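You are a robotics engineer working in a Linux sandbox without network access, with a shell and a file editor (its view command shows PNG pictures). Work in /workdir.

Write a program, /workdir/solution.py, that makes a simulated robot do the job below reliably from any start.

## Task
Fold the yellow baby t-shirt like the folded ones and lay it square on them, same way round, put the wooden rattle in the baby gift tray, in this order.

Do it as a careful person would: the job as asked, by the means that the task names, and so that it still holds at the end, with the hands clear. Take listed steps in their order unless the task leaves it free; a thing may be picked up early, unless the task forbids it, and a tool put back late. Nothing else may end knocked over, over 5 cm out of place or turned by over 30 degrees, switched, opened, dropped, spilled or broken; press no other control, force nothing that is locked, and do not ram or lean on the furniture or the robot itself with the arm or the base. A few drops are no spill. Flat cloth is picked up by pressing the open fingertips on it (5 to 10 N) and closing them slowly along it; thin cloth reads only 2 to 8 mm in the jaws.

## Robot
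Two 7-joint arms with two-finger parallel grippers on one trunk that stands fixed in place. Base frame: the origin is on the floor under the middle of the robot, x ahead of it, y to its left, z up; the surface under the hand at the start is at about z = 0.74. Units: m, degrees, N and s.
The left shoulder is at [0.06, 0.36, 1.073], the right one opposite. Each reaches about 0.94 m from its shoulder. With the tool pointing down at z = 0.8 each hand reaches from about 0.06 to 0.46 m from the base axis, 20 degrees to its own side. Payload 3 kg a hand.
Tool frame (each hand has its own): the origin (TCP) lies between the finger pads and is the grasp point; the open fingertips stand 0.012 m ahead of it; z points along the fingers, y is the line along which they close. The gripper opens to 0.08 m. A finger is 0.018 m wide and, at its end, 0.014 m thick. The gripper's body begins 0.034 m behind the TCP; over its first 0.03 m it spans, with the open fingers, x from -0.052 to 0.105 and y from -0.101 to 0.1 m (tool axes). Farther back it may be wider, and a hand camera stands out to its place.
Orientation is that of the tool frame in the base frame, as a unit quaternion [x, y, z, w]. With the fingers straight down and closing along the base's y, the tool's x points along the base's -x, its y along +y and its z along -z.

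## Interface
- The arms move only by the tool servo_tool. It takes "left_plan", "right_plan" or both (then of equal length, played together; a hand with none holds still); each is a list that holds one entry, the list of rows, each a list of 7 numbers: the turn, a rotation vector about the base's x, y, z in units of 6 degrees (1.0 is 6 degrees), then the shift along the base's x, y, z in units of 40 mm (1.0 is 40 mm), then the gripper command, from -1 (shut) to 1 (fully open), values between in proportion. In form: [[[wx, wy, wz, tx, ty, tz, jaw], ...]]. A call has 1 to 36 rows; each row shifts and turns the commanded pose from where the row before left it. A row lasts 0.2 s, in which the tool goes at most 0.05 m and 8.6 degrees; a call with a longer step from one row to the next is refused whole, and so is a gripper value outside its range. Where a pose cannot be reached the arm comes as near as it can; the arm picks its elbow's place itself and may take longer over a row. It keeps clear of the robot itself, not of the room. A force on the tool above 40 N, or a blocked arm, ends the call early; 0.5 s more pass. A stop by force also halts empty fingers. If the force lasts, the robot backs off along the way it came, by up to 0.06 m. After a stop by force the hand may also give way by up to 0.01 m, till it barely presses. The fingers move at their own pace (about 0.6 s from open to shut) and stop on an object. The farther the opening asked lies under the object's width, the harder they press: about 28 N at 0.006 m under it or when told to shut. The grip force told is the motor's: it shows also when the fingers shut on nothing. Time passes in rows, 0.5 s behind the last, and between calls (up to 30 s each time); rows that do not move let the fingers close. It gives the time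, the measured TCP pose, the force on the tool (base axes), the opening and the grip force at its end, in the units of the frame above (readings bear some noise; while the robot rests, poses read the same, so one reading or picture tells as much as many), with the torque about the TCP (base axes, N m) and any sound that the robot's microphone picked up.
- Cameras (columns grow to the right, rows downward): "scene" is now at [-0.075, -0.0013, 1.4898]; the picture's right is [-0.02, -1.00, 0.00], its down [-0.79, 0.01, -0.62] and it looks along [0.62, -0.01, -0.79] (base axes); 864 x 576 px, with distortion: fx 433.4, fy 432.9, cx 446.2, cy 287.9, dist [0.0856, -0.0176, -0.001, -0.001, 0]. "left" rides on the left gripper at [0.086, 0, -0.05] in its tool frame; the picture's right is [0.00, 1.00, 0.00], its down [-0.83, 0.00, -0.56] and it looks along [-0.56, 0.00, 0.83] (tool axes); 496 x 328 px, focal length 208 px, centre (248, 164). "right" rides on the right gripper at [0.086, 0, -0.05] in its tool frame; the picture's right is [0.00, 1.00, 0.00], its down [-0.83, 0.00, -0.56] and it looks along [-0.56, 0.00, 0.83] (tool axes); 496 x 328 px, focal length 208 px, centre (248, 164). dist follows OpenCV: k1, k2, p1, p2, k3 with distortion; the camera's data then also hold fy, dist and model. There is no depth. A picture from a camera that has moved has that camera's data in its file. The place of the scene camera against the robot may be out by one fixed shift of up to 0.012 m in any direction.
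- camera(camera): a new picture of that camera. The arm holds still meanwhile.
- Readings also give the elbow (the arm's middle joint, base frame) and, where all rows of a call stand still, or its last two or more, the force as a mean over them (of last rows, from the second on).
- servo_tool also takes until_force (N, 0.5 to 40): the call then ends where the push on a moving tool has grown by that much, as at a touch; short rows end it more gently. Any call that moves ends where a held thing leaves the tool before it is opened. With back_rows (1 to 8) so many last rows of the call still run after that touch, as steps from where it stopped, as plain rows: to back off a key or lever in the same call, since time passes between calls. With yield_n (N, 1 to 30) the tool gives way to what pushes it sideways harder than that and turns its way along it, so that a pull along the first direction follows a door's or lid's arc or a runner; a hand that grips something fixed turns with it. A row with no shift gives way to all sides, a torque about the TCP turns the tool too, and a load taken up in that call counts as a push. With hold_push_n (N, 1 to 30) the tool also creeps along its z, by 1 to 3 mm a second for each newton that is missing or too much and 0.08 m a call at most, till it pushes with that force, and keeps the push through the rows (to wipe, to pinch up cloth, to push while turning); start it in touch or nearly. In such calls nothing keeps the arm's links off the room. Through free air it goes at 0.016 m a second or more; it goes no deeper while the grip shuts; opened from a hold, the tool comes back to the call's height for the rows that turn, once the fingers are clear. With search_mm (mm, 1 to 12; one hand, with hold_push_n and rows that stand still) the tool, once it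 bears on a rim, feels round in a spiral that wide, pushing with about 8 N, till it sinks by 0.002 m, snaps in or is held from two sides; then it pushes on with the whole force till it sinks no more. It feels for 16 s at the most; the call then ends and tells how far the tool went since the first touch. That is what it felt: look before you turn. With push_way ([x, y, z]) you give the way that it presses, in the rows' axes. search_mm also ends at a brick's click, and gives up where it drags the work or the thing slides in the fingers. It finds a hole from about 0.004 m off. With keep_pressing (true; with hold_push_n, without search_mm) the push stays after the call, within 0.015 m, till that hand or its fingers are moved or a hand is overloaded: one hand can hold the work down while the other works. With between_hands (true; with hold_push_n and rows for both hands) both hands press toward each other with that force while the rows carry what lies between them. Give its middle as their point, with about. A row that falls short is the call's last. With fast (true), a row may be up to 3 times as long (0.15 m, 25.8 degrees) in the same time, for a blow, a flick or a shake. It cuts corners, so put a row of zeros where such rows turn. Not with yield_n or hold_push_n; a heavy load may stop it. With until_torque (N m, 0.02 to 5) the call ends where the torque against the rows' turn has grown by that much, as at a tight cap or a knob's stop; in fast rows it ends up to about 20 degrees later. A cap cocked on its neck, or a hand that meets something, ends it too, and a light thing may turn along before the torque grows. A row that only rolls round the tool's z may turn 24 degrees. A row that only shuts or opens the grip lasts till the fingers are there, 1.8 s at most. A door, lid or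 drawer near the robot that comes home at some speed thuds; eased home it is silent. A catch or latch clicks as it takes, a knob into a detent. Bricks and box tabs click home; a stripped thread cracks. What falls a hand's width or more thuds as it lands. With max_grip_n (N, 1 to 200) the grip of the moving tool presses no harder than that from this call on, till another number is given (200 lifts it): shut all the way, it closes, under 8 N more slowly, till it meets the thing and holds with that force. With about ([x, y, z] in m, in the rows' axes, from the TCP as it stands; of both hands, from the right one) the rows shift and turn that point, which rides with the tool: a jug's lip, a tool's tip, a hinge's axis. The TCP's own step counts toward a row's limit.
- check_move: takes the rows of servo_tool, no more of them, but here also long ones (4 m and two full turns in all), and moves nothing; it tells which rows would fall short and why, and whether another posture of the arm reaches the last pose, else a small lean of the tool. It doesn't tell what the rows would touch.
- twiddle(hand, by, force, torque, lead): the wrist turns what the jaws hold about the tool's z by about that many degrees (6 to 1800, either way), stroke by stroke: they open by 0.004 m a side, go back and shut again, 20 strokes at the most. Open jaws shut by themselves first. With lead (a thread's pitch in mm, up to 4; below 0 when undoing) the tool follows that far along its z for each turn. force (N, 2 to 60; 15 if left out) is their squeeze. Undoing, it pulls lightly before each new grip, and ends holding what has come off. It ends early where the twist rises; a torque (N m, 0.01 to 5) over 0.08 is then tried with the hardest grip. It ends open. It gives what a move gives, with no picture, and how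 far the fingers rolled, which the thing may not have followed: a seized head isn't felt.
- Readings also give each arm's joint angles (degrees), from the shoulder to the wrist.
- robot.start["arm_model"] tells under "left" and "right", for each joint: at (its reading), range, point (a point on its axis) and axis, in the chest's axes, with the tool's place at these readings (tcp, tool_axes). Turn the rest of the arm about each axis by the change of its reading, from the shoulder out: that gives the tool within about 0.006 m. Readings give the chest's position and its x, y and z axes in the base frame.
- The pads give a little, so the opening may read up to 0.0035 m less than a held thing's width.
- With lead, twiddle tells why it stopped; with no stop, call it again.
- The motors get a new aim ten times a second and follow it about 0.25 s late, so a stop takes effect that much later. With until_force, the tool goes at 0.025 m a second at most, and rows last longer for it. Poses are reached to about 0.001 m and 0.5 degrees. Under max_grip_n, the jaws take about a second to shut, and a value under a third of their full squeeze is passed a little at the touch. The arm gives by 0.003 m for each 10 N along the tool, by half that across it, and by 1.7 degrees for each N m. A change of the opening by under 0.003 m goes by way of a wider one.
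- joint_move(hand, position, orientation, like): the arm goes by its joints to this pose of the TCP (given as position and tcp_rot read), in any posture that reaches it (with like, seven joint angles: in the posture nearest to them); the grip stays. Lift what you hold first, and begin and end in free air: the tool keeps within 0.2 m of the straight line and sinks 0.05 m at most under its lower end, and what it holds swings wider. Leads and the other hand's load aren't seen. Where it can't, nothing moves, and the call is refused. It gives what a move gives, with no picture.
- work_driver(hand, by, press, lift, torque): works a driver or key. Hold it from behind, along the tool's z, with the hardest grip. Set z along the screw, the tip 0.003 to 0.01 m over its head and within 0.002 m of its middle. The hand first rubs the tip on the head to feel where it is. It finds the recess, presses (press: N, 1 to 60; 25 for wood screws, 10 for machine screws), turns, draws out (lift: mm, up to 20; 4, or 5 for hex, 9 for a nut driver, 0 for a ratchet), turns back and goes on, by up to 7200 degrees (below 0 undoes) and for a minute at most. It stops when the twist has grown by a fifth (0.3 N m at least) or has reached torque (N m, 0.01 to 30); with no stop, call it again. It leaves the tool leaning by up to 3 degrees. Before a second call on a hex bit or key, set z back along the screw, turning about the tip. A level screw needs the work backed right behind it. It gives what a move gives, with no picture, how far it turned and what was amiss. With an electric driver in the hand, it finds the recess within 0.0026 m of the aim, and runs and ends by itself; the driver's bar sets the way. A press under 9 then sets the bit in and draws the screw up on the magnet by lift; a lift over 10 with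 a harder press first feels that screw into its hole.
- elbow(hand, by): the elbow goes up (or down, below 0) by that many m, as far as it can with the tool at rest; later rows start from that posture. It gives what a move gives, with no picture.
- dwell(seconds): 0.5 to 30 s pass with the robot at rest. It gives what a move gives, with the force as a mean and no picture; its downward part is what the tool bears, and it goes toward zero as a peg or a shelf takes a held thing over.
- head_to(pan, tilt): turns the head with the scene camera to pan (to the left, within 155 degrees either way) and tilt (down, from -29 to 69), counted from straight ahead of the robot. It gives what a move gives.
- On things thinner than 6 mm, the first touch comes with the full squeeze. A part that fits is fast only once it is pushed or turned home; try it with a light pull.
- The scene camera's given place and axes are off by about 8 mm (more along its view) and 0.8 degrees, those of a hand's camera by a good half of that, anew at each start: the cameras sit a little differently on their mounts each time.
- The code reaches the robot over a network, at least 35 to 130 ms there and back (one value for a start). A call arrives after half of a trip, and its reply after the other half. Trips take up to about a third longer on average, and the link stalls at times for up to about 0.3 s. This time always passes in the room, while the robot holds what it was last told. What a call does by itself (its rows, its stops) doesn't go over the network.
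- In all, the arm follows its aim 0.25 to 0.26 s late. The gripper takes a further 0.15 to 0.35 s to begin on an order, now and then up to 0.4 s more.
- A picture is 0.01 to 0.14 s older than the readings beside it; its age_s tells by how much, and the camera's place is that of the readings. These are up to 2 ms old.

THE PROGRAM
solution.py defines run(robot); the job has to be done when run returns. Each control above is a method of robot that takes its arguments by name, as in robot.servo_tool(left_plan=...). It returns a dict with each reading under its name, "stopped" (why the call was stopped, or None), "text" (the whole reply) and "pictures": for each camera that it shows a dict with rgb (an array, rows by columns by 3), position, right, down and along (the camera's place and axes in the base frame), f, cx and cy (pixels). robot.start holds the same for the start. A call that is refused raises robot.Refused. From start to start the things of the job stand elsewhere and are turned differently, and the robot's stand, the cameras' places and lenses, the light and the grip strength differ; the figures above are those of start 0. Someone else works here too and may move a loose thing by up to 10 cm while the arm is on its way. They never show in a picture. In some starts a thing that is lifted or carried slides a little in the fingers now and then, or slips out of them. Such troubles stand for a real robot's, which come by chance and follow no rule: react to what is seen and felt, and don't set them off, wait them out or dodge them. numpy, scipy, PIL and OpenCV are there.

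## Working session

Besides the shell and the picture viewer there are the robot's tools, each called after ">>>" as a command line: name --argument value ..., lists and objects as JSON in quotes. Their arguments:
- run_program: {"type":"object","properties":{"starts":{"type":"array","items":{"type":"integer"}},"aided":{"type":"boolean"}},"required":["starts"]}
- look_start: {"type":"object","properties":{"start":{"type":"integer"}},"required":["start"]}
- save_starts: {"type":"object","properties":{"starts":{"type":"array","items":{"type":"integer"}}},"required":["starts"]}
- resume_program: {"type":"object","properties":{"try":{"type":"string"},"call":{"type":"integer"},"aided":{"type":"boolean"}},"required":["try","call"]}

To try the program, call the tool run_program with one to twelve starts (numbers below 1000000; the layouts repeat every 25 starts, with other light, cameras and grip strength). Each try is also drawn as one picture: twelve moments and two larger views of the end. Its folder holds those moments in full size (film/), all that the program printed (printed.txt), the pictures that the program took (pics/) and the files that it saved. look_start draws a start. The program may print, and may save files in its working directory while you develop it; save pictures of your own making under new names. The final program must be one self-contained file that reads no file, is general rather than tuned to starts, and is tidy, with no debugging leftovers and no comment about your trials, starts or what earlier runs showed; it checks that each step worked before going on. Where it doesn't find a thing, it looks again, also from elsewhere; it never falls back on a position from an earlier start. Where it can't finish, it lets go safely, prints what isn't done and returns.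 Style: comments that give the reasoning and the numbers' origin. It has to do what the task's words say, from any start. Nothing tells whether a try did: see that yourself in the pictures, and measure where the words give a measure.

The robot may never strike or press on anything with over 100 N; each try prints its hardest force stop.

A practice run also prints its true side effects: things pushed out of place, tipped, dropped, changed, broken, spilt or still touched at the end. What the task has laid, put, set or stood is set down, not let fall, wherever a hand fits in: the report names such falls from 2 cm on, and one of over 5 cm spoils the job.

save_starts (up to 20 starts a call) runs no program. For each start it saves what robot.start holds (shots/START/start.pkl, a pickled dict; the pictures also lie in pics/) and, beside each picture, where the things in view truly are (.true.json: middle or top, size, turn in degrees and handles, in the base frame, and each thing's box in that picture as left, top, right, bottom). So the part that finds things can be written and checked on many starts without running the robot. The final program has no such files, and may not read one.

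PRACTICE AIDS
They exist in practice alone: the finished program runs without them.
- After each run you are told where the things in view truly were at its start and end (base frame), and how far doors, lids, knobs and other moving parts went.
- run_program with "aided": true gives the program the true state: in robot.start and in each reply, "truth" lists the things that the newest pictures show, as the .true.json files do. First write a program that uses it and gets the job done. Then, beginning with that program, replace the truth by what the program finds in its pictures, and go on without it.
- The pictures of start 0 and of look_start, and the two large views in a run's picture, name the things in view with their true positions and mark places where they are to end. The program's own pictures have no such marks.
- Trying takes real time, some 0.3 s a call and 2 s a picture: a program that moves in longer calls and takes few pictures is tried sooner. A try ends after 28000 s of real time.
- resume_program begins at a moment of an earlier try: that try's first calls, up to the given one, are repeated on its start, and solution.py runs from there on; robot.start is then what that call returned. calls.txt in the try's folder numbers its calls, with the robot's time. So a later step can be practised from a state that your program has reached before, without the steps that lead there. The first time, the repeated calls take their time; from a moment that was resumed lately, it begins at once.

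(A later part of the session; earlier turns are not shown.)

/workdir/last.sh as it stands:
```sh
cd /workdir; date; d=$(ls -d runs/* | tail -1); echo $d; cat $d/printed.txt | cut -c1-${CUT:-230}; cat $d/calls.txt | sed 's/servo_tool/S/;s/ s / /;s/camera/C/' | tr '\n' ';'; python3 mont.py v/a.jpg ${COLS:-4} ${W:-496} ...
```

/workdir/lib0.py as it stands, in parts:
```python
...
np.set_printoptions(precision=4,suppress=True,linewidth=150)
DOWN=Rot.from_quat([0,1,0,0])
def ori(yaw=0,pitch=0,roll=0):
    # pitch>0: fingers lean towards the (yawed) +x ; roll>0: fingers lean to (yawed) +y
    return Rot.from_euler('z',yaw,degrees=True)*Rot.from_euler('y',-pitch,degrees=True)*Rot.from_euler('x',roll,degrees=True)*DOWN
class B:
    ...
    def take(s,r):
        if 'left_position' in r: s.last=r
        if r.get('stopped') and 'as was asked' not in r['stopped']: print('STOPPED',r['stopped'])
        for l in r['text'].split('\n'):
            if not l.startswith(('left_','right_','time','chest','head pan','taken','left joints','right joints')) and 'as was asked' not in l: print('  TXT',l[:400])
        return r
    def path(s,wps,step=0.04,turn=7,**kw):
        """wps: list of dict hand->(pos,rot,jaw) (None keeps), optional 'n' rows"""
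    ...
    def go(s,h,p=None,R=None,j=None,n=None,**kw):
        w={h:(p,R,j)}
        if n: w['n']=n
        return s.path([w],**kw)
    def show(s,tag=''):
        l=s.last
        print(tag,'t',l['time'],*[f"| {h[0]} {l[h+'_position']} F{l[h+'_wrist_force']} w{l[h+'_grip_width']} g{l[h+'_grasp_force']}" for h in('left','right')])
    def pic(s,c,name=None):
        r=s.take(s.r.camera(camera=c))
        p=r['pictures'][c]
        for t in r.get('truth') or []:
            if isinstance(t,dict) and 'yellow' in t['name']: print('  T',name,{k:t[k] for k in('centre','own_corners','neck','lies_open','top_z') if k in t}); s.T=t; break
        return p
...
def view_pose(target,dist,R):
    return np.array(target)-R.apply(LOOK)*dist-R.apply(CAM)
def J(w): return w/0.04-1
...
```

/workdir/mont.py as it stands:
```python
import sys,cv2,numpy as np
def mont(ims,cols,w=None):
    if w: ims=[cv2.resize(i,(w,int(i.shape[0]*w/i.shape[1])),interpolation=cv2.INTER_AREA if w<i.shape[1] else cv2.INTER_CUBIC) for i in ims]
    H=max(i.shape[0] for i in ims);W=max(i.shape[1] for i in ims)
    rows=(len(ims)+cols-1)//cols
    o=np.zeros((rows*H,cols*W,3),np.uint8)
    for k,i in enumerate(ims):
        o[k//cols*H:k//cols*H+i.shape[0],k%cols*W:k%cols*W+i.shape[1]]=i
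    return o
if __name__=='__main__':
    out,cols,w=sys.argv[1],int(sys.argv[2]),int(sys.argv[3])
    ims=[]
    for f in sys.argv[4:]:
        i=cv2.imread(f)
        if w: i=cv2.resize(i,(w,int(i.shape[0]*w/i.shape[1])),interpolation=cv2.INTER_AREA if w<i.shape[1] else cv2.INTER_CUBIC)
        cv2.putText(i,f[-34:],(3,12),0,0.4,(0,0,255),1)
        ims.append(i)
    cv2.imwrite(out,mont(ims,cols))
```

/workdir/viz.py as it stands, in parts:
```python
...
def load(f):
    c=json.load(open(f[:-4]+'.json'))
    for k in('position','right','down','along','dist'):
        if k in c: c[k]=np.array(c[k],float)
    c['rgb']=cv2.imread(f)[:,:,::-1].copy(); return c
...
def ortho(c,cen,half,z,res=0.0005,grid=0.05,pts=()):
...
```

View /workdir/v/a.jpg

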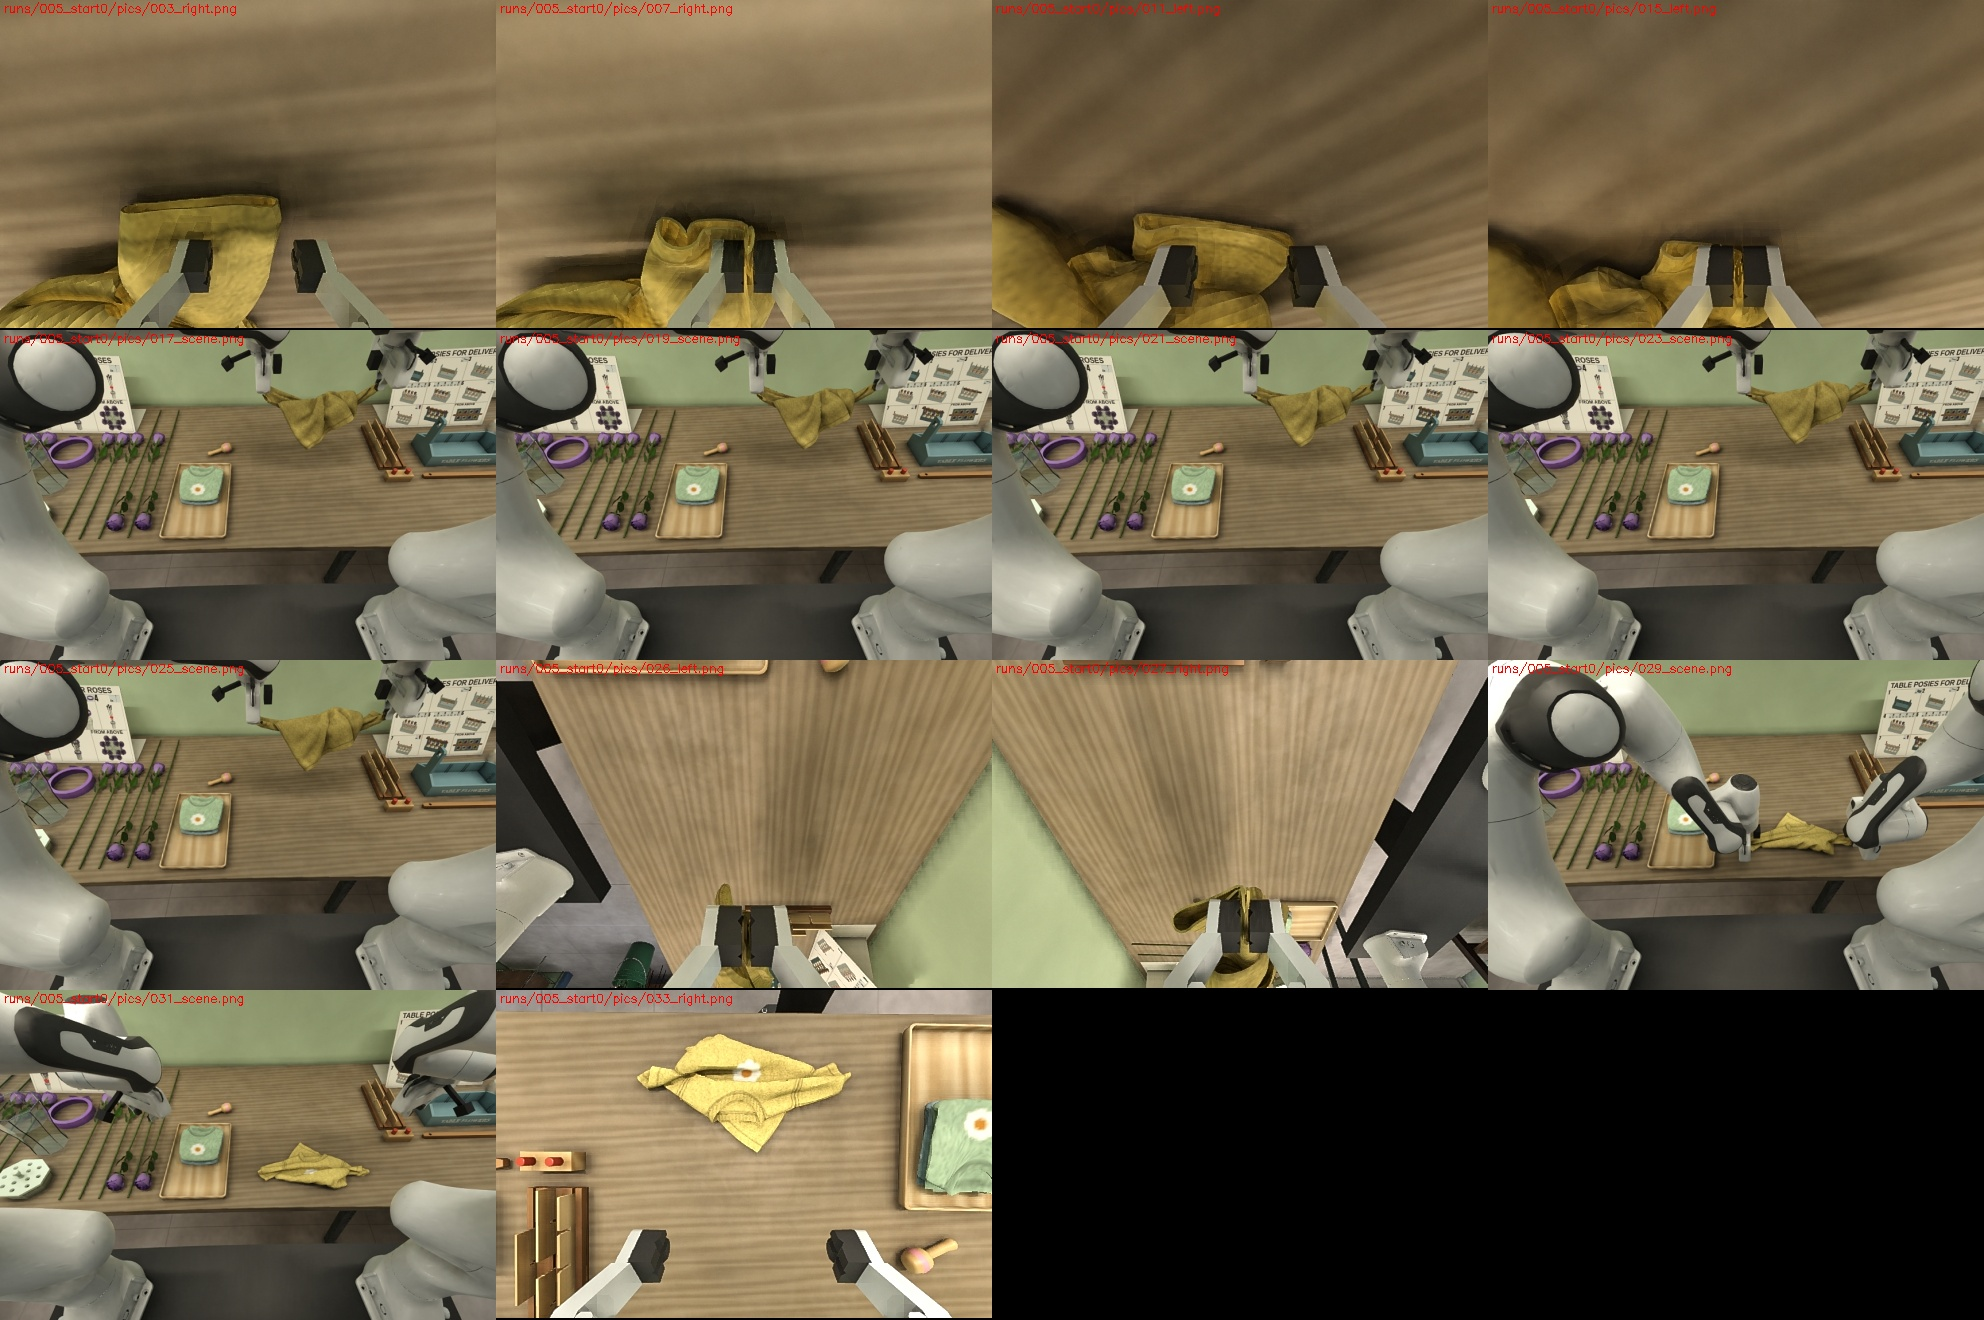

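```bash
cd /workdir; python3 -c "
from viz import *
P=[[0.545, -0.182, 0.742], [0.449, -0.328, 0.741], [0.403, -0.4, 0.743], [0.421, -0.03, 0.741],[0.488, -0.221, 0.753]]
ims=[ortho(load(f'runs/005_start0/pics/033_right.png'),(0.45,-0.21),(0.13,0.22),0.745,0.0005,0.05,P)]
i=cv2.imread('runs/004_start0/film/'+sorted(__import__('os').listdir('runs/004_start0/film'))[-1]); print(i.shape); ims.append(i)
cv2.imwrite('v/a.jpg',mont(ims,2))
"
cat > e4.py <<'E'
def run(robot):
    b=B(robot)
    h='right'
    b.path([{h:([0.45,-0.35,0.765],ori(0),J(0.04))}]); b.show()
    b.go(h,[0.45,-0.35,0.745],n=6,until_force=4); b.show('touch')
    b.path([{h:(),'n':3}],hold_push_n=7); b.show('push')
    b.path([{h:(None,None,-1),'n':8},{h:(),'n':2}],hold_push_n=7); b.show('8 steps')
    b.go(h,j=J(0.04),n=1); b.show('open')
    b.path([{h:(),'n':2},{h:(None,None,-1),'n':4},{h:(),'n':2}],hold_push_n=7); b.show('4 steps')
    b.go(h,j=J(0.04),n=1); b.show('open')
    b.path([{h:(),'n':2},{h:(None,None,-1),'n':1},{h:(),'n':2}],hold_push_n=7); b.show('1 steps')
    b.go(h,j=J(0.04),n=1); b.show('open')
    b.path([{h:(),'n':2},{h:(None,None,-1),'n':1},{h:(),'n':2}],hold_push_n=7,max_grip_n=25); b.show('1 steps 25')
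    b.go(h,j=J(0.04),n=1); b.show('open')
    b.path([{h:(),'n':2},{h:(None,None,-1),'n':1},{h:(),'n':2}],hold_push_n=7,max_grip_n=100); b.show('1 steps 100')
    b.go(h,[0.45,-0.35,0.8],max_grip_n=200); b.show('up')
    for k in range(3):
        b.take(robot.servo_tool(right_plan=[[[0,0,0,1,0,0,-1]]*2])); b.show('x')
    for k in range(3):
        b.take(robot.servo_tool(right_plan=[[[0,0,0,0,0,0,-1]]*2])); b.show('0')
    for k in range(3):
        b.take(robot.servo_tool(right_plan=[[[0,0,0,-1,0,0,-1]]*2])); b.show('x')
    b.take(robot.dwell(seconds=1)); b.show('d')
    for k in range(3):
        b.go(h,[0.45,-0.35,0.8]); b.show('fix')
    b.path([{'left':([0.5,0.0,0.9],ori(-90),-1),'right':([0.5,-0.3,0.9],ori(90))}]); b.show()
    for lean in (0,10,20,30):
        b.path([{'left':([0.5,-0.05,0.9],ori(-90,lean),-1),'right':([0.5,-0.25,0.9],ori(90,lean))}]); b.show()
        print(lean,robot.check_move(left_plan=[[[0,0,0,0,-0.25,0,-1]]*9],right_plan=[[[0,0,0,0,0.25,0,-1]]*9]))
E
cat lib0.py e4.py > solution.py
```

```text
(400, 640, 3)
```

View /workdir/v/a.jpg

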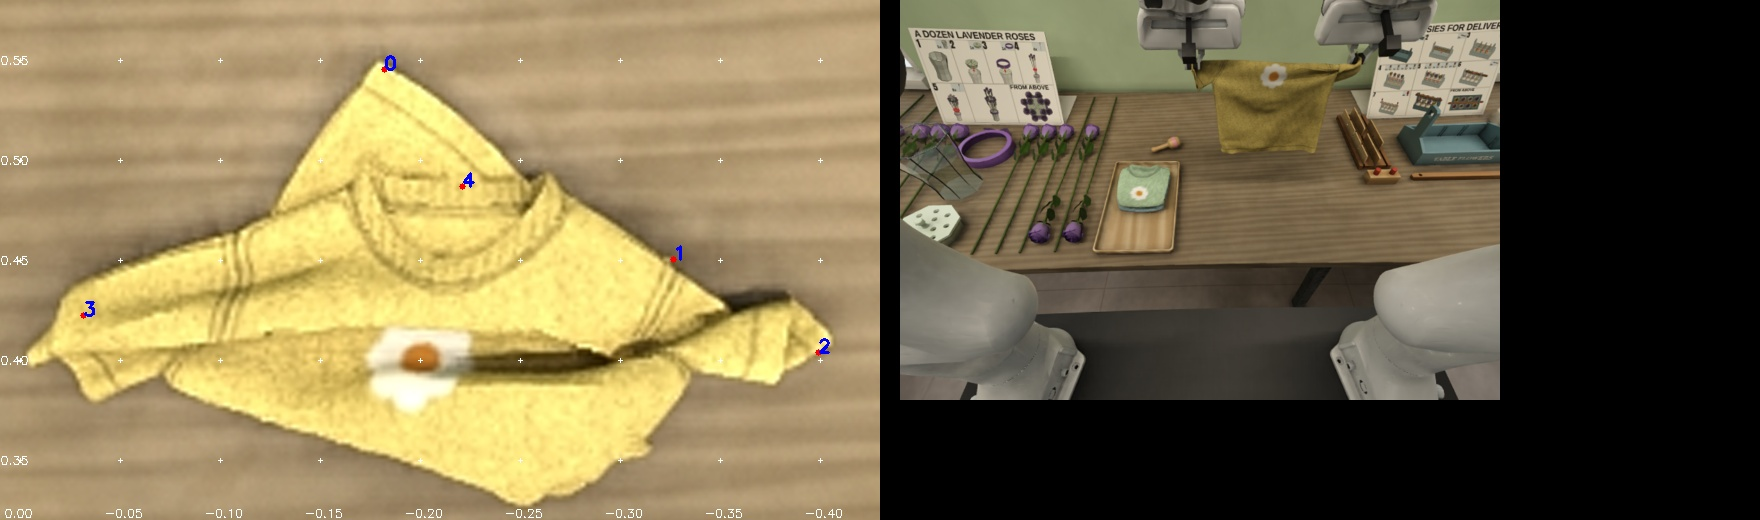

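>>> run_program --starts '[0]' --aided true

```text
start 0: the program ran to its end; ended at 41 s after 35 calls; force stops 5, the hardest at 40 N; side effects: none; picture: runs/006_start0/film.png
truly, at the start (base frame, m): yellow baby t-shirt middle [0.489, -0.143, 0.761], its own corners (two of the hem, then the upper outer ends) [[0.415, -0.211, 0.742], [0.467, -0.204, 0.761], [0.567, -0.237, 0.743], [0.467, -0.045, 0.741]], the middle of its top edge [0.569, -0.186, 0.748], 26% lying open; wooden rattle middle [0.734, 0.141, 0.76], turned -70.0 degrees; tray top [0.482, 0.197, 0.745], turned -91.0 degrees; folded baby t-shirt middle [0.537, 0.195, 0.775], turned -90.0 degrees; long lavender rose middle [0.696, 0.368, 0.754], turned 180.0 degrees; folded baby t-shirt middle [0.537, 0.194, 0.755], turned -91.0 degrees; short lavender rose middle [0.574, 0.412, 0.754], turned 0.0 degrees; long lavender rose middle [0.696, 0.457, 0.754], turned 180.0 degrees; baby gift tray middle [0.482, 0.197, 0.751], turned -91.0 degrees; handle peg middle [0.565, -0.531, 0.771], turned -90.0 degrees; short lavender rose middle [0.574, 0.502, 0.754], turned 0.0 degrees; peg block middle [0.565, -0.555, 0.757], turned -90.0 degrees; handle peg middle [0.565, -0.579, 0.771], turned -90.0 degrees; short divider middle [0.675, -0.555, 0.768], turned 0.0 degrees; long divider middle [0.75, -0.519, 0.768], turned 0.0 degrees; short lavender rose middle [0.575, 0.562, 0.754], turned 0.0 degrees
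truly, at the end (base frame, m): yellow baby t-shirt middle [0.489, -0.143, 0.761], its own corners (two of the hem, then the upper outer ends) [[0.415, -0.211, 0.742], [0.467, -0.204, 0.761], [0.567, -0.237, 0.743], [0.467, -0.045, 0.741]], the middle of its top edge [0.569, -0.186, 0.748], 26% lying open; wooden rattle middle [0.734, 0.141, 0.76], turned -70.0 degrees; tray top [0.482, 0.197, 0.745], turned -91.0 degrees; folded baby t-shirt middle [0.537, 0.195, 0.775], turned -90.0 degrees; folded baby t-shirt middle [0.537, 0.194, 0.755], turned -91.0 degrees; baby gift tray middle [0.482, 0.197, 0.751], turned -91.0 degrees; handle peg middle [0.565, -0.531, 0.771], turned -90.0 degrees; peg block middle [0.565, -0.555, 0.757], turned -90.0 degrees; handle peg middle [0.565, -0.579, 0.771], turned -90.0 degrees; short divider middle [0.675, -0.555, 0.768], turned 0.0 degrees; long divider middle [0.75, -0.519, 0.768], turned 0.0 degrees; divider stand middle [0.75, -0.555, 0.749], turned 0.0 degrees; short divider middle [0.75, -0.591, 0.768], turned 0.0 degrees; long lavender rose middle [0.696, 0.368, 0.754], turned 180.0 degrees
t_top_z': [0.746, 0.79]}], 'pictures': {}}
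  TXT stops so far: 5, the hardest at 40 N
 t 40.7 | l [0.4996, -0.0509, 0.8989] F[-0.3, -0.4, 0.4] w0.0 g21.4 | r [0.4993, -0.2512, 0.9005] F[-0.4, 0.1, 0.6] w0.0 g20.8
30 {'stopped': None, 'text': 'every row is in reach', 'every row is in reach': '', 'truth': [{'name': 'yellow baby t-shirt', 'centre': [0.489, -0.143, 0.761], 'corners': [[0.578, -0.236, 0.744], [0.529, -0.071, 0.767], [0.455, -0.043, 0.75], [0.402, -0.218, 0.754]], 'top_z': 0.802, 'own_corners': [[0.415, -0.211, 0.742], [0.467, -0.204, 0.761], [0.567, -0.237, 0.743], [0.467, -0.045, 0.741]], 'lies_open': 0.26, 'neck': [0.569, -0.186, 0.748]}, {'name': 'wooden rattle', 'centre': [0.734, 0.141, 0.76], 'size': [0.108, 0.04, 0.04], 'yaw': -70.0, 'tilt': 0, 'foot_top_z': [0.74, 0.78]}, {'name': 'tray', 'top': [0.482, 0.197, 0.745], 'size': [0.205, 0.33], 'yaw': -91.0}, {'name': 'folded baby t-shirt', 'centre': [0.537, 0.195, 0.775], 'size': [0.163, 0.178, 0.02], 'yaw': -90.0, 'tilt': 0, 'foot_top_z': [0.765, 0.785]}, {'name': 'folded baby t-shirt', 'centre': [0.537, 0.194, 0.755], 'size': [0.163, 0.178, 0.02], 'yaw': -91.0, 'tilt': 0, 'foot_top_z': [0.743, 0.767]}, {'name': 'baby gift tray', 'centre': [0.482, 0.197, 0.751], 'size': [0.215, 0.34, 0.022], 'yaw': -91.0, 'tilt': 0, 'foot_top_z': [0.74, 0.762]}, {'name': 'handle peg', 'centre': [0.565, -0.531, 0.771], 'size': [0.016, 0.016, 0.046], 'yaw': -90.0, 'tilt': 0, 'foot_top_z': [0.748, 0.794]}, {'name': 'peg block', 'centre': [0.565, -0.555, 0.757], 'size': [0.09, 0.034, 0.034], 'yaw': -90.0, 'tilt': 0, 'foot_top_z': [0.74, 0.774]}, {'name': 'handle peg', 'centre': [0.565, -0.579, 0.771], 'size': [0.016, 0.016, 0.046], 'yaw': -90.0, 'tilt': 0, 'foot_top_z': [0.748, 0.794]}, {'name': 'short divider', 'centre': [0.675, -0.555, 0.768], 'size': [0.123, 0.004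, 0.044], 'yaw': 0.0, 'tilt': 0, 'foot_top_z': [0.746, 0.79]}, {'name': 'long divider', 'centre': [0.75, -0.519, 0.768], 'size': [0.251, 0.004, 0.044], 'yaw': 0.0, 'tilt': 0, 'foot_top_z': [0.746, 0.79]}, {'name': 'divider stand', 'centre': [0.75, -0.555, 0.749], 'size': [0.27, 0.101, 0.018], 'yaw': 0.0, 'tilt': 0, 'foot_top_z': [0.74, 0.758]}, {'name': 'short divider', 'centre': [0.75, -0.591, 0.768], 'size': [0.123, 0.004, 0.044], 'yaw': 0.0, 'tilt': 0, 'foot_top_z': [0.746, 0.79]}, {'name': 'long lavender rose', 'centre': [0.696, 0.368, 0.754], 'size': [0.05, 0.05, 0.699], 'yaw': 180.0, 'tilt': 88, 'foot_top_z': [0.718, 0.79]}], 'pictures': {}}
```

```bash
cd /workdir; cat runs/006*/printed.txt | sed 's/| l[^|]*|//' | cut -c1-700
```

```text
 t 2.0  r [0.448, -0.3505, 0.7628] F[0.7, 0.1, 0.0] w0.0402 g0.1
STOPPED stopped in row 6 (right hand): the force on the tool passed its limit at 40 N (the readings are from after the stop); the commanded pose is now the measured one
  TXT stops so far: 1, the hardest at 40 N
  TXT stopped in row 6 (right hand): the force on the tool passed its limit at 40 N (the readings are from after the stop); the commanded pose is now the measured one
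touch t 3.7  r [0.4505, -0.3501, 0.7524] F[-0.2, 0.6, -0.8] w0.0401 g0.2
  TXT stops so far: 1, the hardest at 40 N
push t 4.9  r [0.4507, -0.3501, 0.7523] F[-1.4, 0.5, 4.7] w0.0401 g0.0
STOPPED stopped in row 2 (right hand): the force on the tool passed its limit at 40 N (the readings are from after the stop); the commanded pose is now the measured one
  TXT stops so far: 2, the hardest at 40 N
  TXT stopped in row 2 (right hand): the force on the tool passed its limit at 40 N (the readings are from after the stop); the commanded pose is now the measured one
8 steps t 6.3  r [0.4512, -0.3499, 0.7523] F[-0.1, 0.3, 0.4] w0.0297 g0.2
  TXT stops so far: 2, the hardest at 40 N
open t 7.3  r [0.4513, -0.3499, 0.7523] F[0.6, -0.3, 0.1] w0.0397 g0.1
  TXT stops so far: 2, the hardest at 40 N
4 steps t 10.3  r [0.4516, -0.3497, 0.7523] F[-0.9, -0.4, 6.5] w0.0 g19.3
STOPPED stopped in row 1 (right hand): the force on the tool passed its limit at 40 N (the readings are from after the stop); the commanded pose is now the measured one
  TXT stops so far: 3, the hardest at 40 N
  TXT stopped in row 1 (right hand): the force on the tool passed its limit at 40 N (the readings are from after the stop); the commanded pose is now the measured one
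open t 12.4  r [0.4513, -0.3497, 0.7524] F[0.6, 0.2, 0.9] w0.0401 g0.1
STOPPED stopped in row 3 (right hand): the force on the tool passed its limit at 40 N (the readings are from after the stop); the commanded pose is now the measured one
  TXT stops so far: 4, the hardest at 40 N
  TXT stopped in row 3 (right hand): the force on the tool passed its limit at 40 N (the readings are from after the stop); the commanded pose is now the measured one
1 steps t 13.6  r [0.4514, -0.3495, 0.7524] F[0.1, 0.8, 0.4] w0.0274 g4.0
  TXT stops so far: 4, the hardest at 40 N
open t 14.4  r [0.4513, -0.3498, 0.7523] F[-3.5, -0.5, 7.7] w0.0399 g0.1
STOPPED stopped in row 3 (right hand): the force on the tool passed its limit at 40 N (the readings are from after the stop); the commanded pose is now the measured one
  TXT stops so far: 5, the hardest at 40 N
  TXT stopped in row 3 (right hand): the force on the tool passed its limit at 40 N (the readings are from after the stop); the commanded pose is now the measured one
1 steps 25 t 15.8  r [0.4513, -0.3497, 0.7523] F[-0.7, -0.2, 0.2] w0.0363 g0.1
  TXT stops so far: 5, the hardest at 40 N
open t 16.6  r [0.4514, -0.3499, 0.7524] F[-0.6, -0.2, -0.1] w0.0404 g0.0
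  TXT stops so far: 5, the hardest at 40 N
1 steps 100 t 18.8  r [0.4522, -0.3492, 0.7522] F[2.0, 2.1, 5.6] w0.0 g20.7
  TXT stops so far: 5, the hardest at 40 N
up t 19.8  r [0.4491, -0.3504, 0.7993] F[1.1, -0.1, 0.3] w0.0 g21.1
  TXT stops so far: 5, the hardest at 40 N
x t 20.8  r [0.528, -0.3501, 0.7995] F[0.1, -1.1, -0.3] w0.0 g20.8
  TXT stops so far: 5, the hardest at 40 N
x t 21.8  r [0.6038, -0.3522, 0.7978] F[-0.7, 0.0, 0.9] w0.0 g20.8
  TXT stops so far: 5, the hardest at 40 N
x t 22.9  r [0.6872, -0.352, 0.7986] F[-1.1, 0.3, 1.3] w0.0 g20.7
  TXT stops so far: 5, the hardest at 40 N
0 t 23.9  r [0.6864, -0.352, 0.7988] F[-0.9, -0.3, 0.7] w0.0 g20.8
  TXT stops so far: 5, the hardest at 40 N
0 t 25.1  r [0.6864, -0.3521, 0.7988] F[-0.4, 1.1, 0.5] w0.0 g20.8
  TXT stops so far: 5, the hardest at 40 N
0 t 26.1  r [0.6864, -0.3521, 0.7988] F[-0.2, -0.5, -0.4] w0.0 g20.5
  TXT stops so far: 5, the hardest at 40 N
x t 27.1  r [0.6093, -0.352, 0.799] F[0.7, 0.4, -1.0] w0.0 g21.0
  TXT stops so far: 5, the hardest at 40 N
x t 28.1  r [0.527, -0.3495, 0.7958] F[0.1, -0.3, -1.4] w0.0 g20.9
  TXT stops so far: 5, the hardest at 40 N
x t 29.1  r [0.4498, -0.3483, 0.7971] F[0.1, 0.4, -1.0] w0.0 g21.1
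  TXT stops so far: 5, the hardest at 40 N
d t 30.6  r [0.4498, -0.3483, 0.797] F[0.5, 1.4, 0.2] w0.0 g21.1
  TXT stops so far: 5, the hardest at 40 N
fix t 31.4  r [0.45, -0.3507, 0.8001] F[0.1, -0.1, 0.0] w0.0 g21.0
  TXT stops so far: 5, the hardest at 40 N
fix t 32.2  r [0.45, -0.3507, 0.8] F[0.4, 0.3, 0.3] w0.0 g20.4
  TXT stops so far: 5, the hardest at 40 N
fix t 33.0  r [0.4497, -0.3509, 0.8007] F[-0.6, -0.2, 0.3] w0.0 g21.0
  TXT stops so far: 5, the hardest at 40 N
 t 36.2  r [0.5004, -0.3019, 0.8989] F[0.4, 0.1, 0.4] w0.0 g21.1
  TXT stops so far: 5, the hardest at 40 N
 t 37.2  r [0.5012, -0.2509, 0.8976] F[0.4, -0.6, -0.4] w0.0 g20.4
0 {'stopped': None, 'text': 'every row is in reach', 'every row is in reach': '', 'truth': [{'name': 'yellow baby t-shirt', 'centre': [0.489, -0.143, 0.761], 'corners': [[0.578, -0.236, 0.744], [0.529, -0.071, 0.767], [0.455, -0.043, 0.75], [0.402, -0.218, 0.754]], 'top_z': 0.802, 'own_corners': [[0.415, -0.211, 0.742], [0.467, -0.204, 0.761], [0.567, -0.237, 0.743], [0.467, -0.045, 0.741]], 'lies_open': 0.26, 'neck': [0.569, -0.186, 0.748]}, {'name': 'wooden rattle', 'centre': [0.734, 0.141, 0.76], 'size': [0.108, 0.04, 0.04], 'yaw': -70.0, 'tilt': 0, 'foot_top_z': [0.74, 0.78]}, {'name': 'tray', 'top': [0.482, 0.197, 0.745], 'size': [0.205, 0.33], 'yaw': -91.0}, {'name': 'folded baby t-shi
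  TXT stops so far: 5, the hardest at 40 N
 t 38.4  r [0.5004, -0.249, 0.9025] F[-0.2, 0.4, 0.6] w0.0 g20.7
10 {'stopped': None, 'text': 'every row is in reach', 'every row is in reach': '', 'truth': [{'name': 'yellow baby t-shirt', 'centre': [0.489, -0.143, 0.761], 'corners': [[0.578, -0.236, 0.744], [0.529, -0.071, 0.767], [0.455, -0.043, 0.75], [0.402, -0.218, 0.754]], 'top_z': 0.802, 'own_corners': [[0.415, -0.211, 0.742], [0.467, -0.204, 0.761], [0.567, -0.237, 0.743], [0.467, -0.045, 0.741]], 'lies_open': 0.26, 'neck': [0.569, -0.186, 0.748]}, {'name': 'wooden rattle', 'centre': [0.734, 0.141, 0.76], 'size': [0.108, 0.04, 0.04], 'yaw': -70.0, 'tilt': 0, 'foot_top_z': [0.74, 0.78]}, {'name': 'tray', 'top': [0.482, 0.197, 0.745], 'size': [0.205, 0.33], 'yaw': -91.0}, {'name': 'folded baby t-sh
  TXT stops so far: 5, the hardest at 40 N
 t 39.5  r [0.4987, -0.2483, 0.9003] F[-0.4, 0.6, 0.2] w0.0 g20.6
20 {'stopped': None, 'text': 'every row is in reach', 'every row is in reach': '', 'truth': [{'name': 'yellow baby t-shirt', 'centre': [0.489, -0.143, 0.761], 'corners': [[0.578, -0.236, 0.744], [0.529, -0.071, 0.767], [0.455, -0.043, 0.75], [0.402, -0.218, 0.754]], 'top_z': 0.802, 'own_corners': [[0.415, -0.211, 0.742], [0.467, -0.204, 0.761], [0.567, -0.237, 0.743], [0.467, -0.045, 0.741]], 'lies_open': 0.26, 'neck': [0.569, -0.186, 0.748]}, {'name': 'wooden rattle', 'centre': [0.734, 0.141, 0.76], 'size': [0.108, 0.04, 0.04], 'yaw': -70.0, 'tilt': 0, 'foot_top_z': [0.74, 0.78]}, {'name': 'tray', 'top': [0.482, 0.197, 0.745], 'size': [0.205, 0.33], 'yaw': -91.0}, {'name': 'folded baby t-sh
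  TXT stops so far: 5, the hardest at 40 N
 t 40.7  r [0.4993, -0.2512, 0.9005] F[-0.4, 0.1, 0.6] w0.0 g20.8
30 {'stopped': None, 'text': 'every row is in reach', 'every row is in reach': '', 'truth': [{'name': 'yellow baby t-shirt', 'centre': [0.489, -0.143, 0.761], 'corners': [[0.578, -0.236, 0.744], [0.529, -0.071, 0.767], [0.455, -0.043, 0.75], [0.402, -0.218, 0.754]], 'top_z': 0.802, 'own_corners': [[0.415, -0.211, 0.742], [0.467, -0.204, 0.761], [0.567, -0.237, 0.743], [0.467, -0.045, 0.741]], 'lies_open': 0.26, 'neck': [0.569, -0.186, 0.748]}, {'name': 'wooden rattle', 'centre': [0.734, 0.141, 0.76], 'size': [0.108, 0.04, 0.04], 'yaw': -70.0, 'tilt': 0, 'foot_top_z': [0.74, 0.78]}, {'name': 'tray', 'top': [0.482, 0.197, 0.745], 'size': [0.205, 0.33], 'yaw': -91.0}, {'name': 'folded baby t-sh
```

```bash
cd /workdir; python3 -c "
from viz import *
ims=[]
for i in range(15):
    c=load(f'shots/{i}/pics/000_scene.png')
    im=ortho(c,(0.62,-0.12),(0.45,0.62),0.74,0.0025,0.1)
    for sy in (0.36,-0.36): cv2.circle(im,(int((0.5-sy)/0.0025),int((1.07-0.06)/0.0025)),int(0.79/0.0025),(0,0,255),1)
    cv2.putText(im,str(i),(230,30),0,1,(0,255,255),2)
    ims.append(im)
    T={t['name']:t for t in json.load(open(f'shots/{i}/pics/000_scene.true.json'))['things']}
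    print(i,[(T[k]['centre'][:2],T[k]['yaw']) for k in ('peg block','baby gift tray') if k in T])
cv2.imwrite('v/a.jpg',mont(ims,4))
"
```

```text
0 [([0.565, -0.555], -90.0), ([0.482, 0.197], -91.0)]
1 [([0.583, 0.189], -97.0)]
2 [([0.482, 0.29], -82.0)]
3 [([0.482, 0.084], -96.0)]
4 [([0.565, -0.555], -90.0), ([0.476, 0.18], -86.0)]
5 [([0.515, -0.605], -90.0), ([0.47, 0.103], -70.0)]
6 [([0.463, 0.083], -86.0)]
7 [([0.451, 0.044], -87.0)]
8 [([0.515, -0.505], -90.0), ([0.44, 0.212], -104.0)]
9 [([0.515, -0.605], -90.0), ([0.423, 0.119], -91.0)]
10 [([0.492, 0.13], -93.0)]
11 [([0.565, -0.655], -90.0), ([0.474, 0.055], -92.0)]
12 [([0.515, -0.555], -90.0), ([0.454, 0.138], -98.0)]
13 [([0.424, 0.102], -92.0)]
14 [([0.565, -0.605], -90.0), ([0.468, 0.117], -91.0)]
```

View /workdir/v/a.jpg

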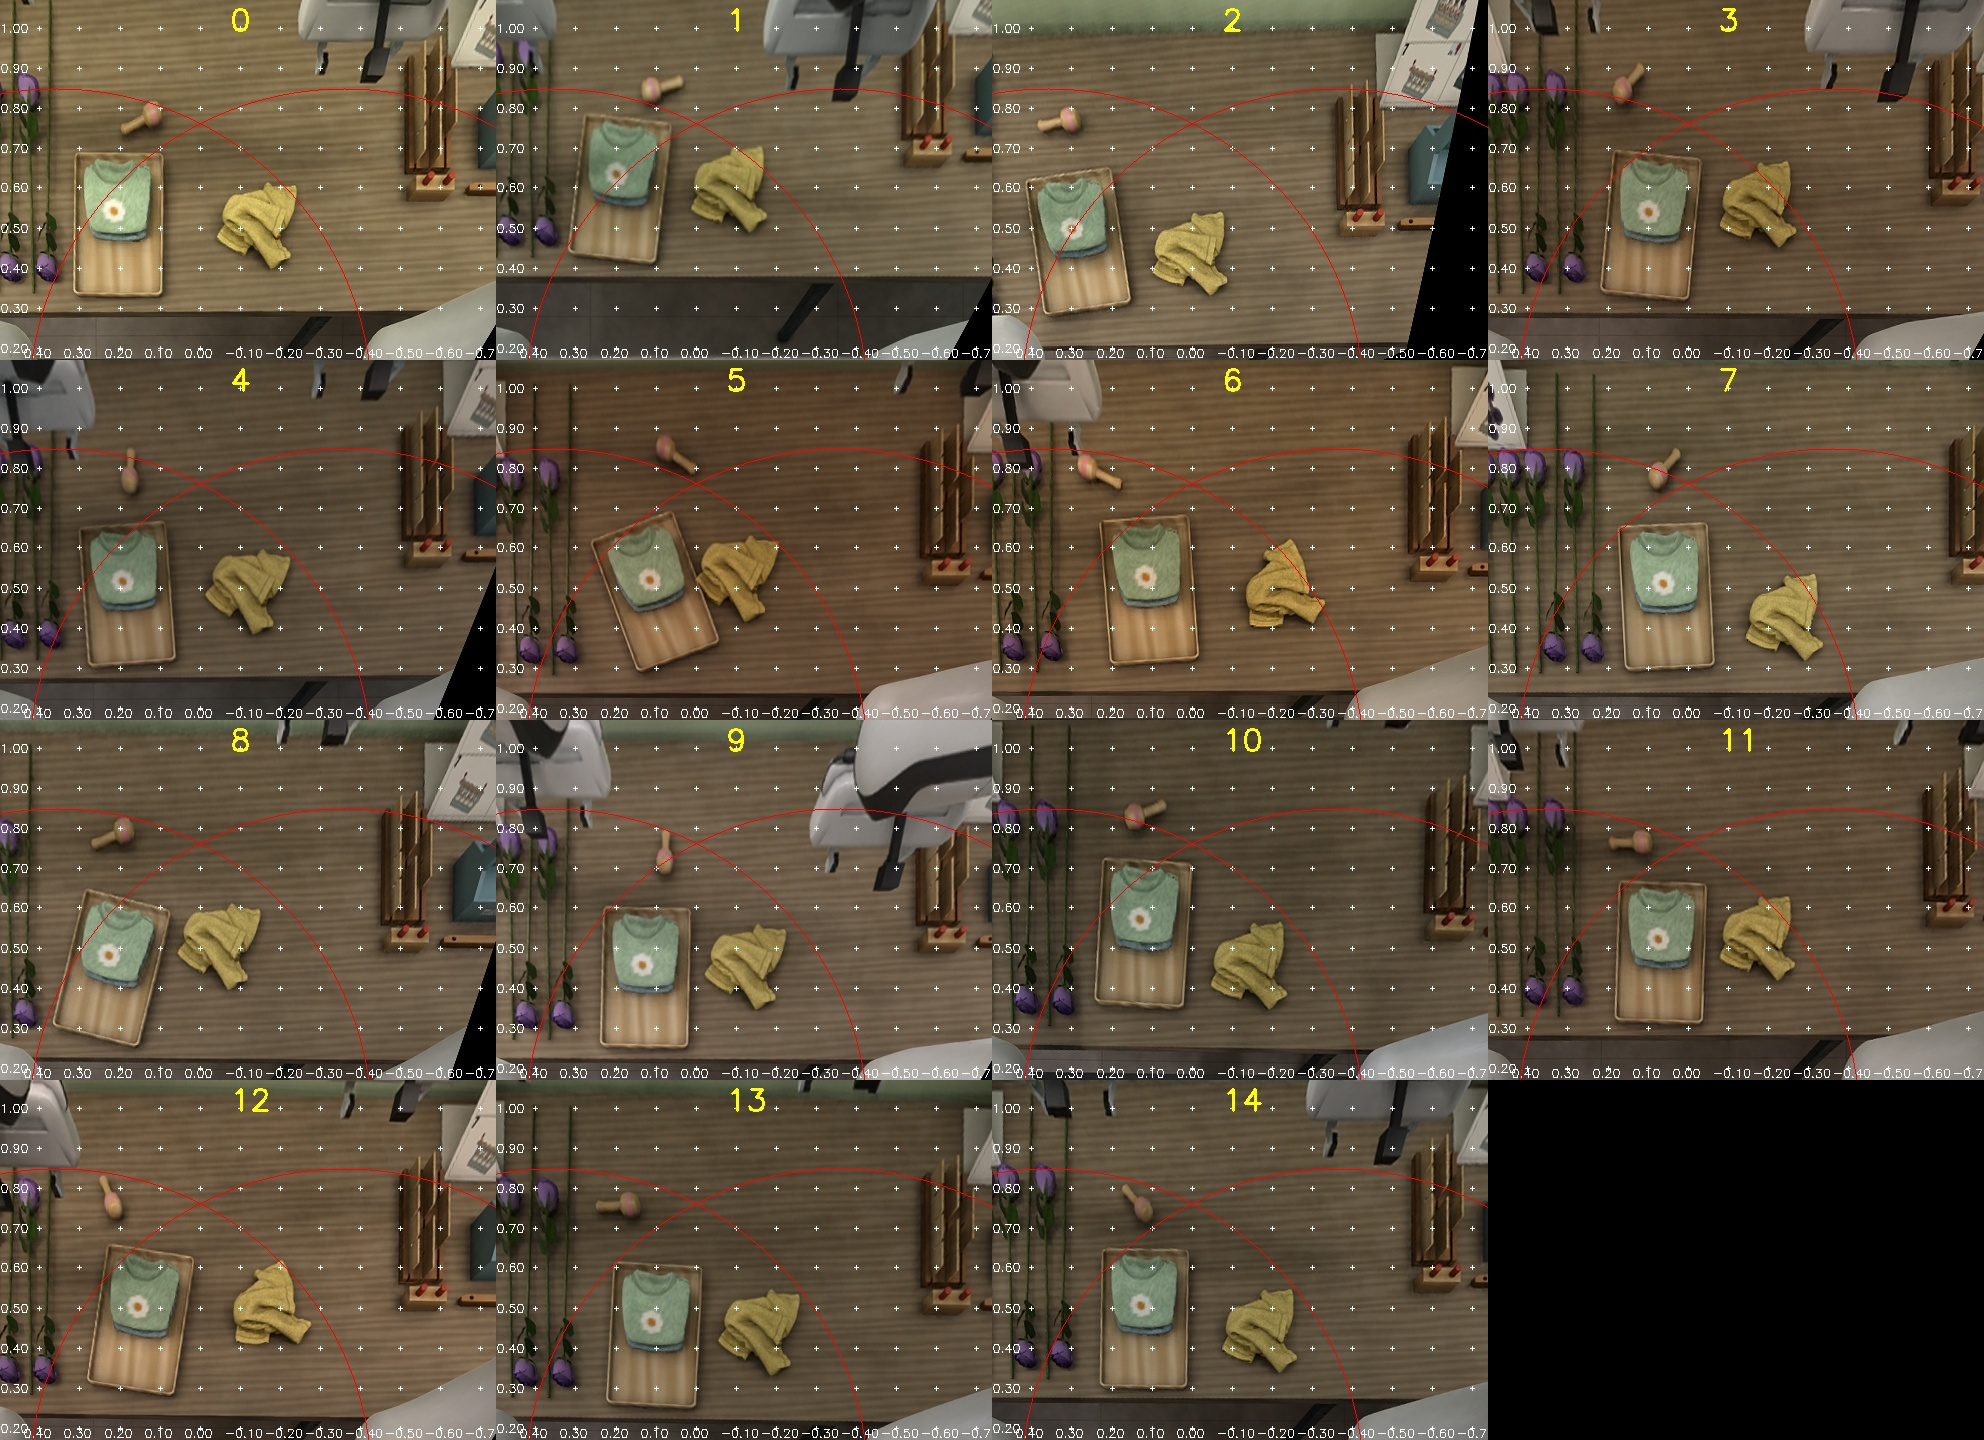

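```bash
cd /workdir; python3 - <<'E'
s=open('lib0.py').read()
s=s.replace("'right joints'))","'right joints','stops so far','stopped in'))")
s=s.replace("DOWN=Rot","""import builtins
_LOG=open('log.txt','w')
def print(*a): builtins.print(*a,file=_LOG); _LOG.flush()
Z=np.array([0,0,1.])
DOWN=Rot""",1)
s=s.replace("""print('  T',name,{k:t[k] for k in('centre','own_corners','neck','lies_open','top_z') if k in t}); s.T=t; break""","""
                if name: print('  T',name,*[t[k] for k in('own_corners','neck','lies_open','top_z') if k in t])
                s.T=t; break""")
s+='''
def pinch2(b,hs,push=6,n=4):
    b.path([{**{h:() for h in hs},'n':2},{**{h:(None,None,J(0.012)) for h in hs},'n':n},{**{h:(None,None,-1) for h in hs},'n':1},{hs[0]:(),'n':2}],hold_push_n=push); b.show('pinched')
def LR(l,r,**k): return {'left':l if isinstance(l,tuple) else (l,),'right':r if isinstance(r,tuple) else (r,),**k}
def topview(b,c,h='right',d=0.4):
    R=ori(0,-34); b.go(h,view_pose([c[0]+0.03,c[1],0.74],d,R),R,1); return b.pic(h,'top')
'''
open('lib0.py','w').write(s)
E
sed -i 's#cat $d/printed.txt#cat $d/log.txt#' last.sh
cat > e5.py <<'E'
def run(robot):
    b=B(robot)
    t0=time.time()
    RL=ori(-30,15); RR=ori(175)
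    A=np.array([0.563,-0.222,0]); Bp=np.array([0.458,-0.066,0])
    b.path([LR((Bp+[0,0.1,0.9],RL,J(0.04)),(A+Z*0.86,ori(90),J(0.04))),LR(Bp+Z*0.82,(A+Z*0.82,RR)),LR(Bp+Z*0.775,A+Z*0.775,step=0.015)]); b.show('above')
    b.path([LR(Bp+Z*0.763,A+Z*0.763)]); b.show('low')
    pinch2(b,['left','right']); b.pic('right'); b.pic('left')
    b.path([LR(([0.46,-0.05,0.82],),([0.57,-0.24,0.85],),step=0.02),
      LR(([0.50,-0.07,0.95],ori(-70,15)),([0.53,-0.27,1.15],ori(120,10)),step=0.03)]); b.show('lift');b.pic('scene','a')
    b.path([LR(([0.50,-0.07,1.1],ori(-90,20)),([0.5,-0.33,1.1],ori(90,20)),step=0.03)]); b.show('lift');b.pic('scene','b')
    b.path([LR([0.40,-0.025,1.05],[0.40,-0.375,1.05],step=0.03)]); b.show('lift');b.pic('scene','c')
    yl,yr=-0.025,-0.375
    W=lambda x,z,st=0.03:LR([x,yl,z],[x,yr,z],step=st)
    b.path([W(0.42,0.98),W(0.63,0.80),W(0.66,0.77,0.02)]); b.show('laid'); b.pic('scene','d')
    b.path([LR((None,None,J(0.04)),(None,None,J(0.04))),LR([0.66,0,0.85],[0.66,-0.4,0.85]),{'left':([0.45,0.3,1.0],ori(-30)),'right':([0.45,-0.45,1.0],ori(30))}]);b.pic('scene')
    topview(b,[0.55,-0.2])
    print(time.time()-t0)
E
cat lib0.py e5.py > solution.py
```

```text
(no output)
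```

>>> run_program --starts '[0]' --aided true

```text
start 0: the program ran to its end; ended at 31 s after 17 calls; force stops 0; side effects: none; picture: runs/007_start0/film.png
truly, at the start (base frame, m): yellow baby t-shirt middle [0.489, -0.143, 0.761], its own corners (two of the hem, then the upper outer ends) [[0.415, -0.211, 0.742], [0.467, -0.204, 0.761], [0.567, -0.237, 0.743], [0.467, -0.045, 0.741]], the middle of its top edge [0.569, -0.186, 0.748], 26% lying open; wooden rattle middle [0.734, 0.141, 0.76], turned -70.0 degrees; tray top [0.482, 0.197, 0.745], turned -91.0 degrees; folded baby t-shirt middle [0.537, 0.195, 0.775], turned -90.0 degrees; long lavender rose middle [0.696, 0.368, 0.754], turned 180.0 degrees; folded baby t-shirt middle [0.537, 0.194, 0.755], turned -91.0 degrees; short lavender rose middle [0.574, 0.412, 0.754], turned 0.0 degrees; long lavender rose middle [0.696, 0.457, 0.754], turned 180.0 degrees; baby gift tray middle [0.482, 0.197, 0.751], turned -91.0 degrees; handle peg middle [0.565, -0.531, 0.771], turned -90.0 degrees; short lavender rose middle [0.574, 0.502, 0.754], turned 0.0 degrees; peg block middle [0.565, -0.555, 0.757], turned -90.0 degrees; handle peg middle [0.565, -0.579, 0.771], turned -90.0 degrees; short divider middle [0.675, -0.555, 0.768], turned 0.0 degrees; long divider middle [0.75, -0.519, 0.768], turned 0.0 degrees; short lavender rose middle [0.575, 0.562, 0.754], turned 0.0 degrees
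truly, at the end (base frame, m): yellow baby t-shirt middle [0.58, -0.2, 0.748], its own corners (two of the hem, then the upper outer ends) [[0.417, -0.077, 0.742], [0.439, -0.338, 0.751], [0.653, -0.382, 0.745], [0.675, -0.02, 0.741]], the middle of its top edge [0.585, -0.208, 0.741], 69% lying open; wooden rattle middle [0.734, 0.141, 0.76], turned -70.0 degrees; tray top [0.482, 0.197, 0.745], turned -91.0 degrees; folded baby t-shirt middle [0.537, 0.195, 0.775], turned -90.0 degrees; long lavender rose middle [0.696, 0.368, 0.754], turned 180.0 degrees; baby gift tray middle [0.482, 0.197, 0.751], turned -91.0 degrees; folded baby t-shirt middle [0.537, 0.194, 0.755], turned -91.0 degrees; long lavender rose middle [0.696, 0.457, 0.754], turned 180.0 degrees; short lavender rose middle [0.574, 0.412, 0.754], turned 0.0 degrees; short lavender rose middle [0.574, 0.502, 0.754], turned 0.0 degrees; short lavender rose middle [0.575, 0.562, 0.754], turned 0.0 degrees; handle peg middle [0.565, -0.531, 0.771], turned -90.0 degrees; long divider middle [0.75, -0.519, 0.768], turned 0.0 degrees
```

```bash
bash /workdir/last.sh; ls /workdir/runs/007*
```

```text
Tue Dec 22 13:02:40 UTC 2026
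runs/007_start0
above t 6.4 | l [0.4572, -0.0644, 0.7756] F[-0.5, -0.2, 0.4] w0.0401 g0.1 | r [0.5642, -0.2211, 0.7747] F[0.5, 0.0, 0.2] w0.0401 g0.2
low t 7.2 | l [0.4584, -0.0663, 0.762] F[1.0, 1.2, -0.4] w0.0401 g0.0 | r [0.5623, -0.2222, 0.7636] F[-0.3, 0.4, 0.6] w0.0401 g0.0
pinched t 11.8 | l [0.46, -0.0693, 0.7564] F[-0.5, -1.5, 6.6] w0.0037 g27.8 | r [0.5627, -0.2209, 0.757] F[-0.7, 1.4, 5.9] w0.0034 g27.9
lift t 15.9 | l [0.4987, -0.0704, 0.9491] F[-0.1, -3.7, 3.9] w0.0038 g28.3 | r [0.529, -0.2675, 1.1437] F[-0.7, 3.0, -3.2] w0.0031 g27.2
  T a [[0.456, -0.114, 0.787], [0.457, -0.208, 0.906], [0.525, -0.273, 1.124], [0.504, -0.064, 0.931]] [0.552, -0.24, 0.96] 0.19 1.143
lift t 18.0 | l [0.5, -0.069, 1.0981] F[0.4, -1.8, -0.3] w0.0035 g27.8 | r [0.5007, -0.3339, 1.102] F[0.8, 1.5, 0.3] w0.0031 g27.9
  T b [[0.494, -0.017, 0.916], [0.464, -0.197, 0.919], [0.494, -0.333, 1.082], [0.507, -0.067, 1.08]] [0.523, -0.207, 0.962] 0.21 1.104
lift t 19.7 | l [0.3998, -0.0249, 1.0491] F[0.8, -0.7, 0.2] w0.0037 g28.1 | r [0.4013, -0.3736, 1.0513] F[-0.7, 0.1, -0.5] w0.0031 g27.9
  T c [[0.371, -0.086, 0.789], [0.366, -0.336, 0.818], [0.395, -0.374, 1.031], [0.406, -0.023, 1.031]] [0.414, -0.212, 0.945] 0.25 1.053
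laid t 23.7 | l [0.6606, -0.0228, 0.7714] F[-0.1, -0.6, 0.3] w0.0037 g27.6 | r [0.6587, -0.3762, 0.7707] F[-0.2, 0.4, 1.4] w0.0031 g27.6
  T d [[0.417, -0.077, 0.742], [0.438, -0.338, 0.751], [0.653, -0.376, 0.75], [0.668, -0.02, 0.752]] [0.585, -0.208, 0.741] 0.67 0.776
  T top [[0.417, -0.077, 0.742], [0.439, -0.338, 0.751], [0.653, -0.382, 0.745], [0.675, -0.02, 0.741]] [0.585, -0.208, 0.741] 0.69 0.772
107.3116066455841
1 6.4 S;2 7.2 S;3 11.8 S;4 11.9 C;5 12.0 C;6 15.9 S;7 16.0 C;8 18.0 S;9 18.1 C;10 19.7 S;11 19.8 C;12 23.7 S;13 23.8 C;14 27.9 S;15 28.0 C;16 30.6 S;17 30.7 C;calls.txt
film
film.png
log.txt
pics
printed.txt
solution.py
```

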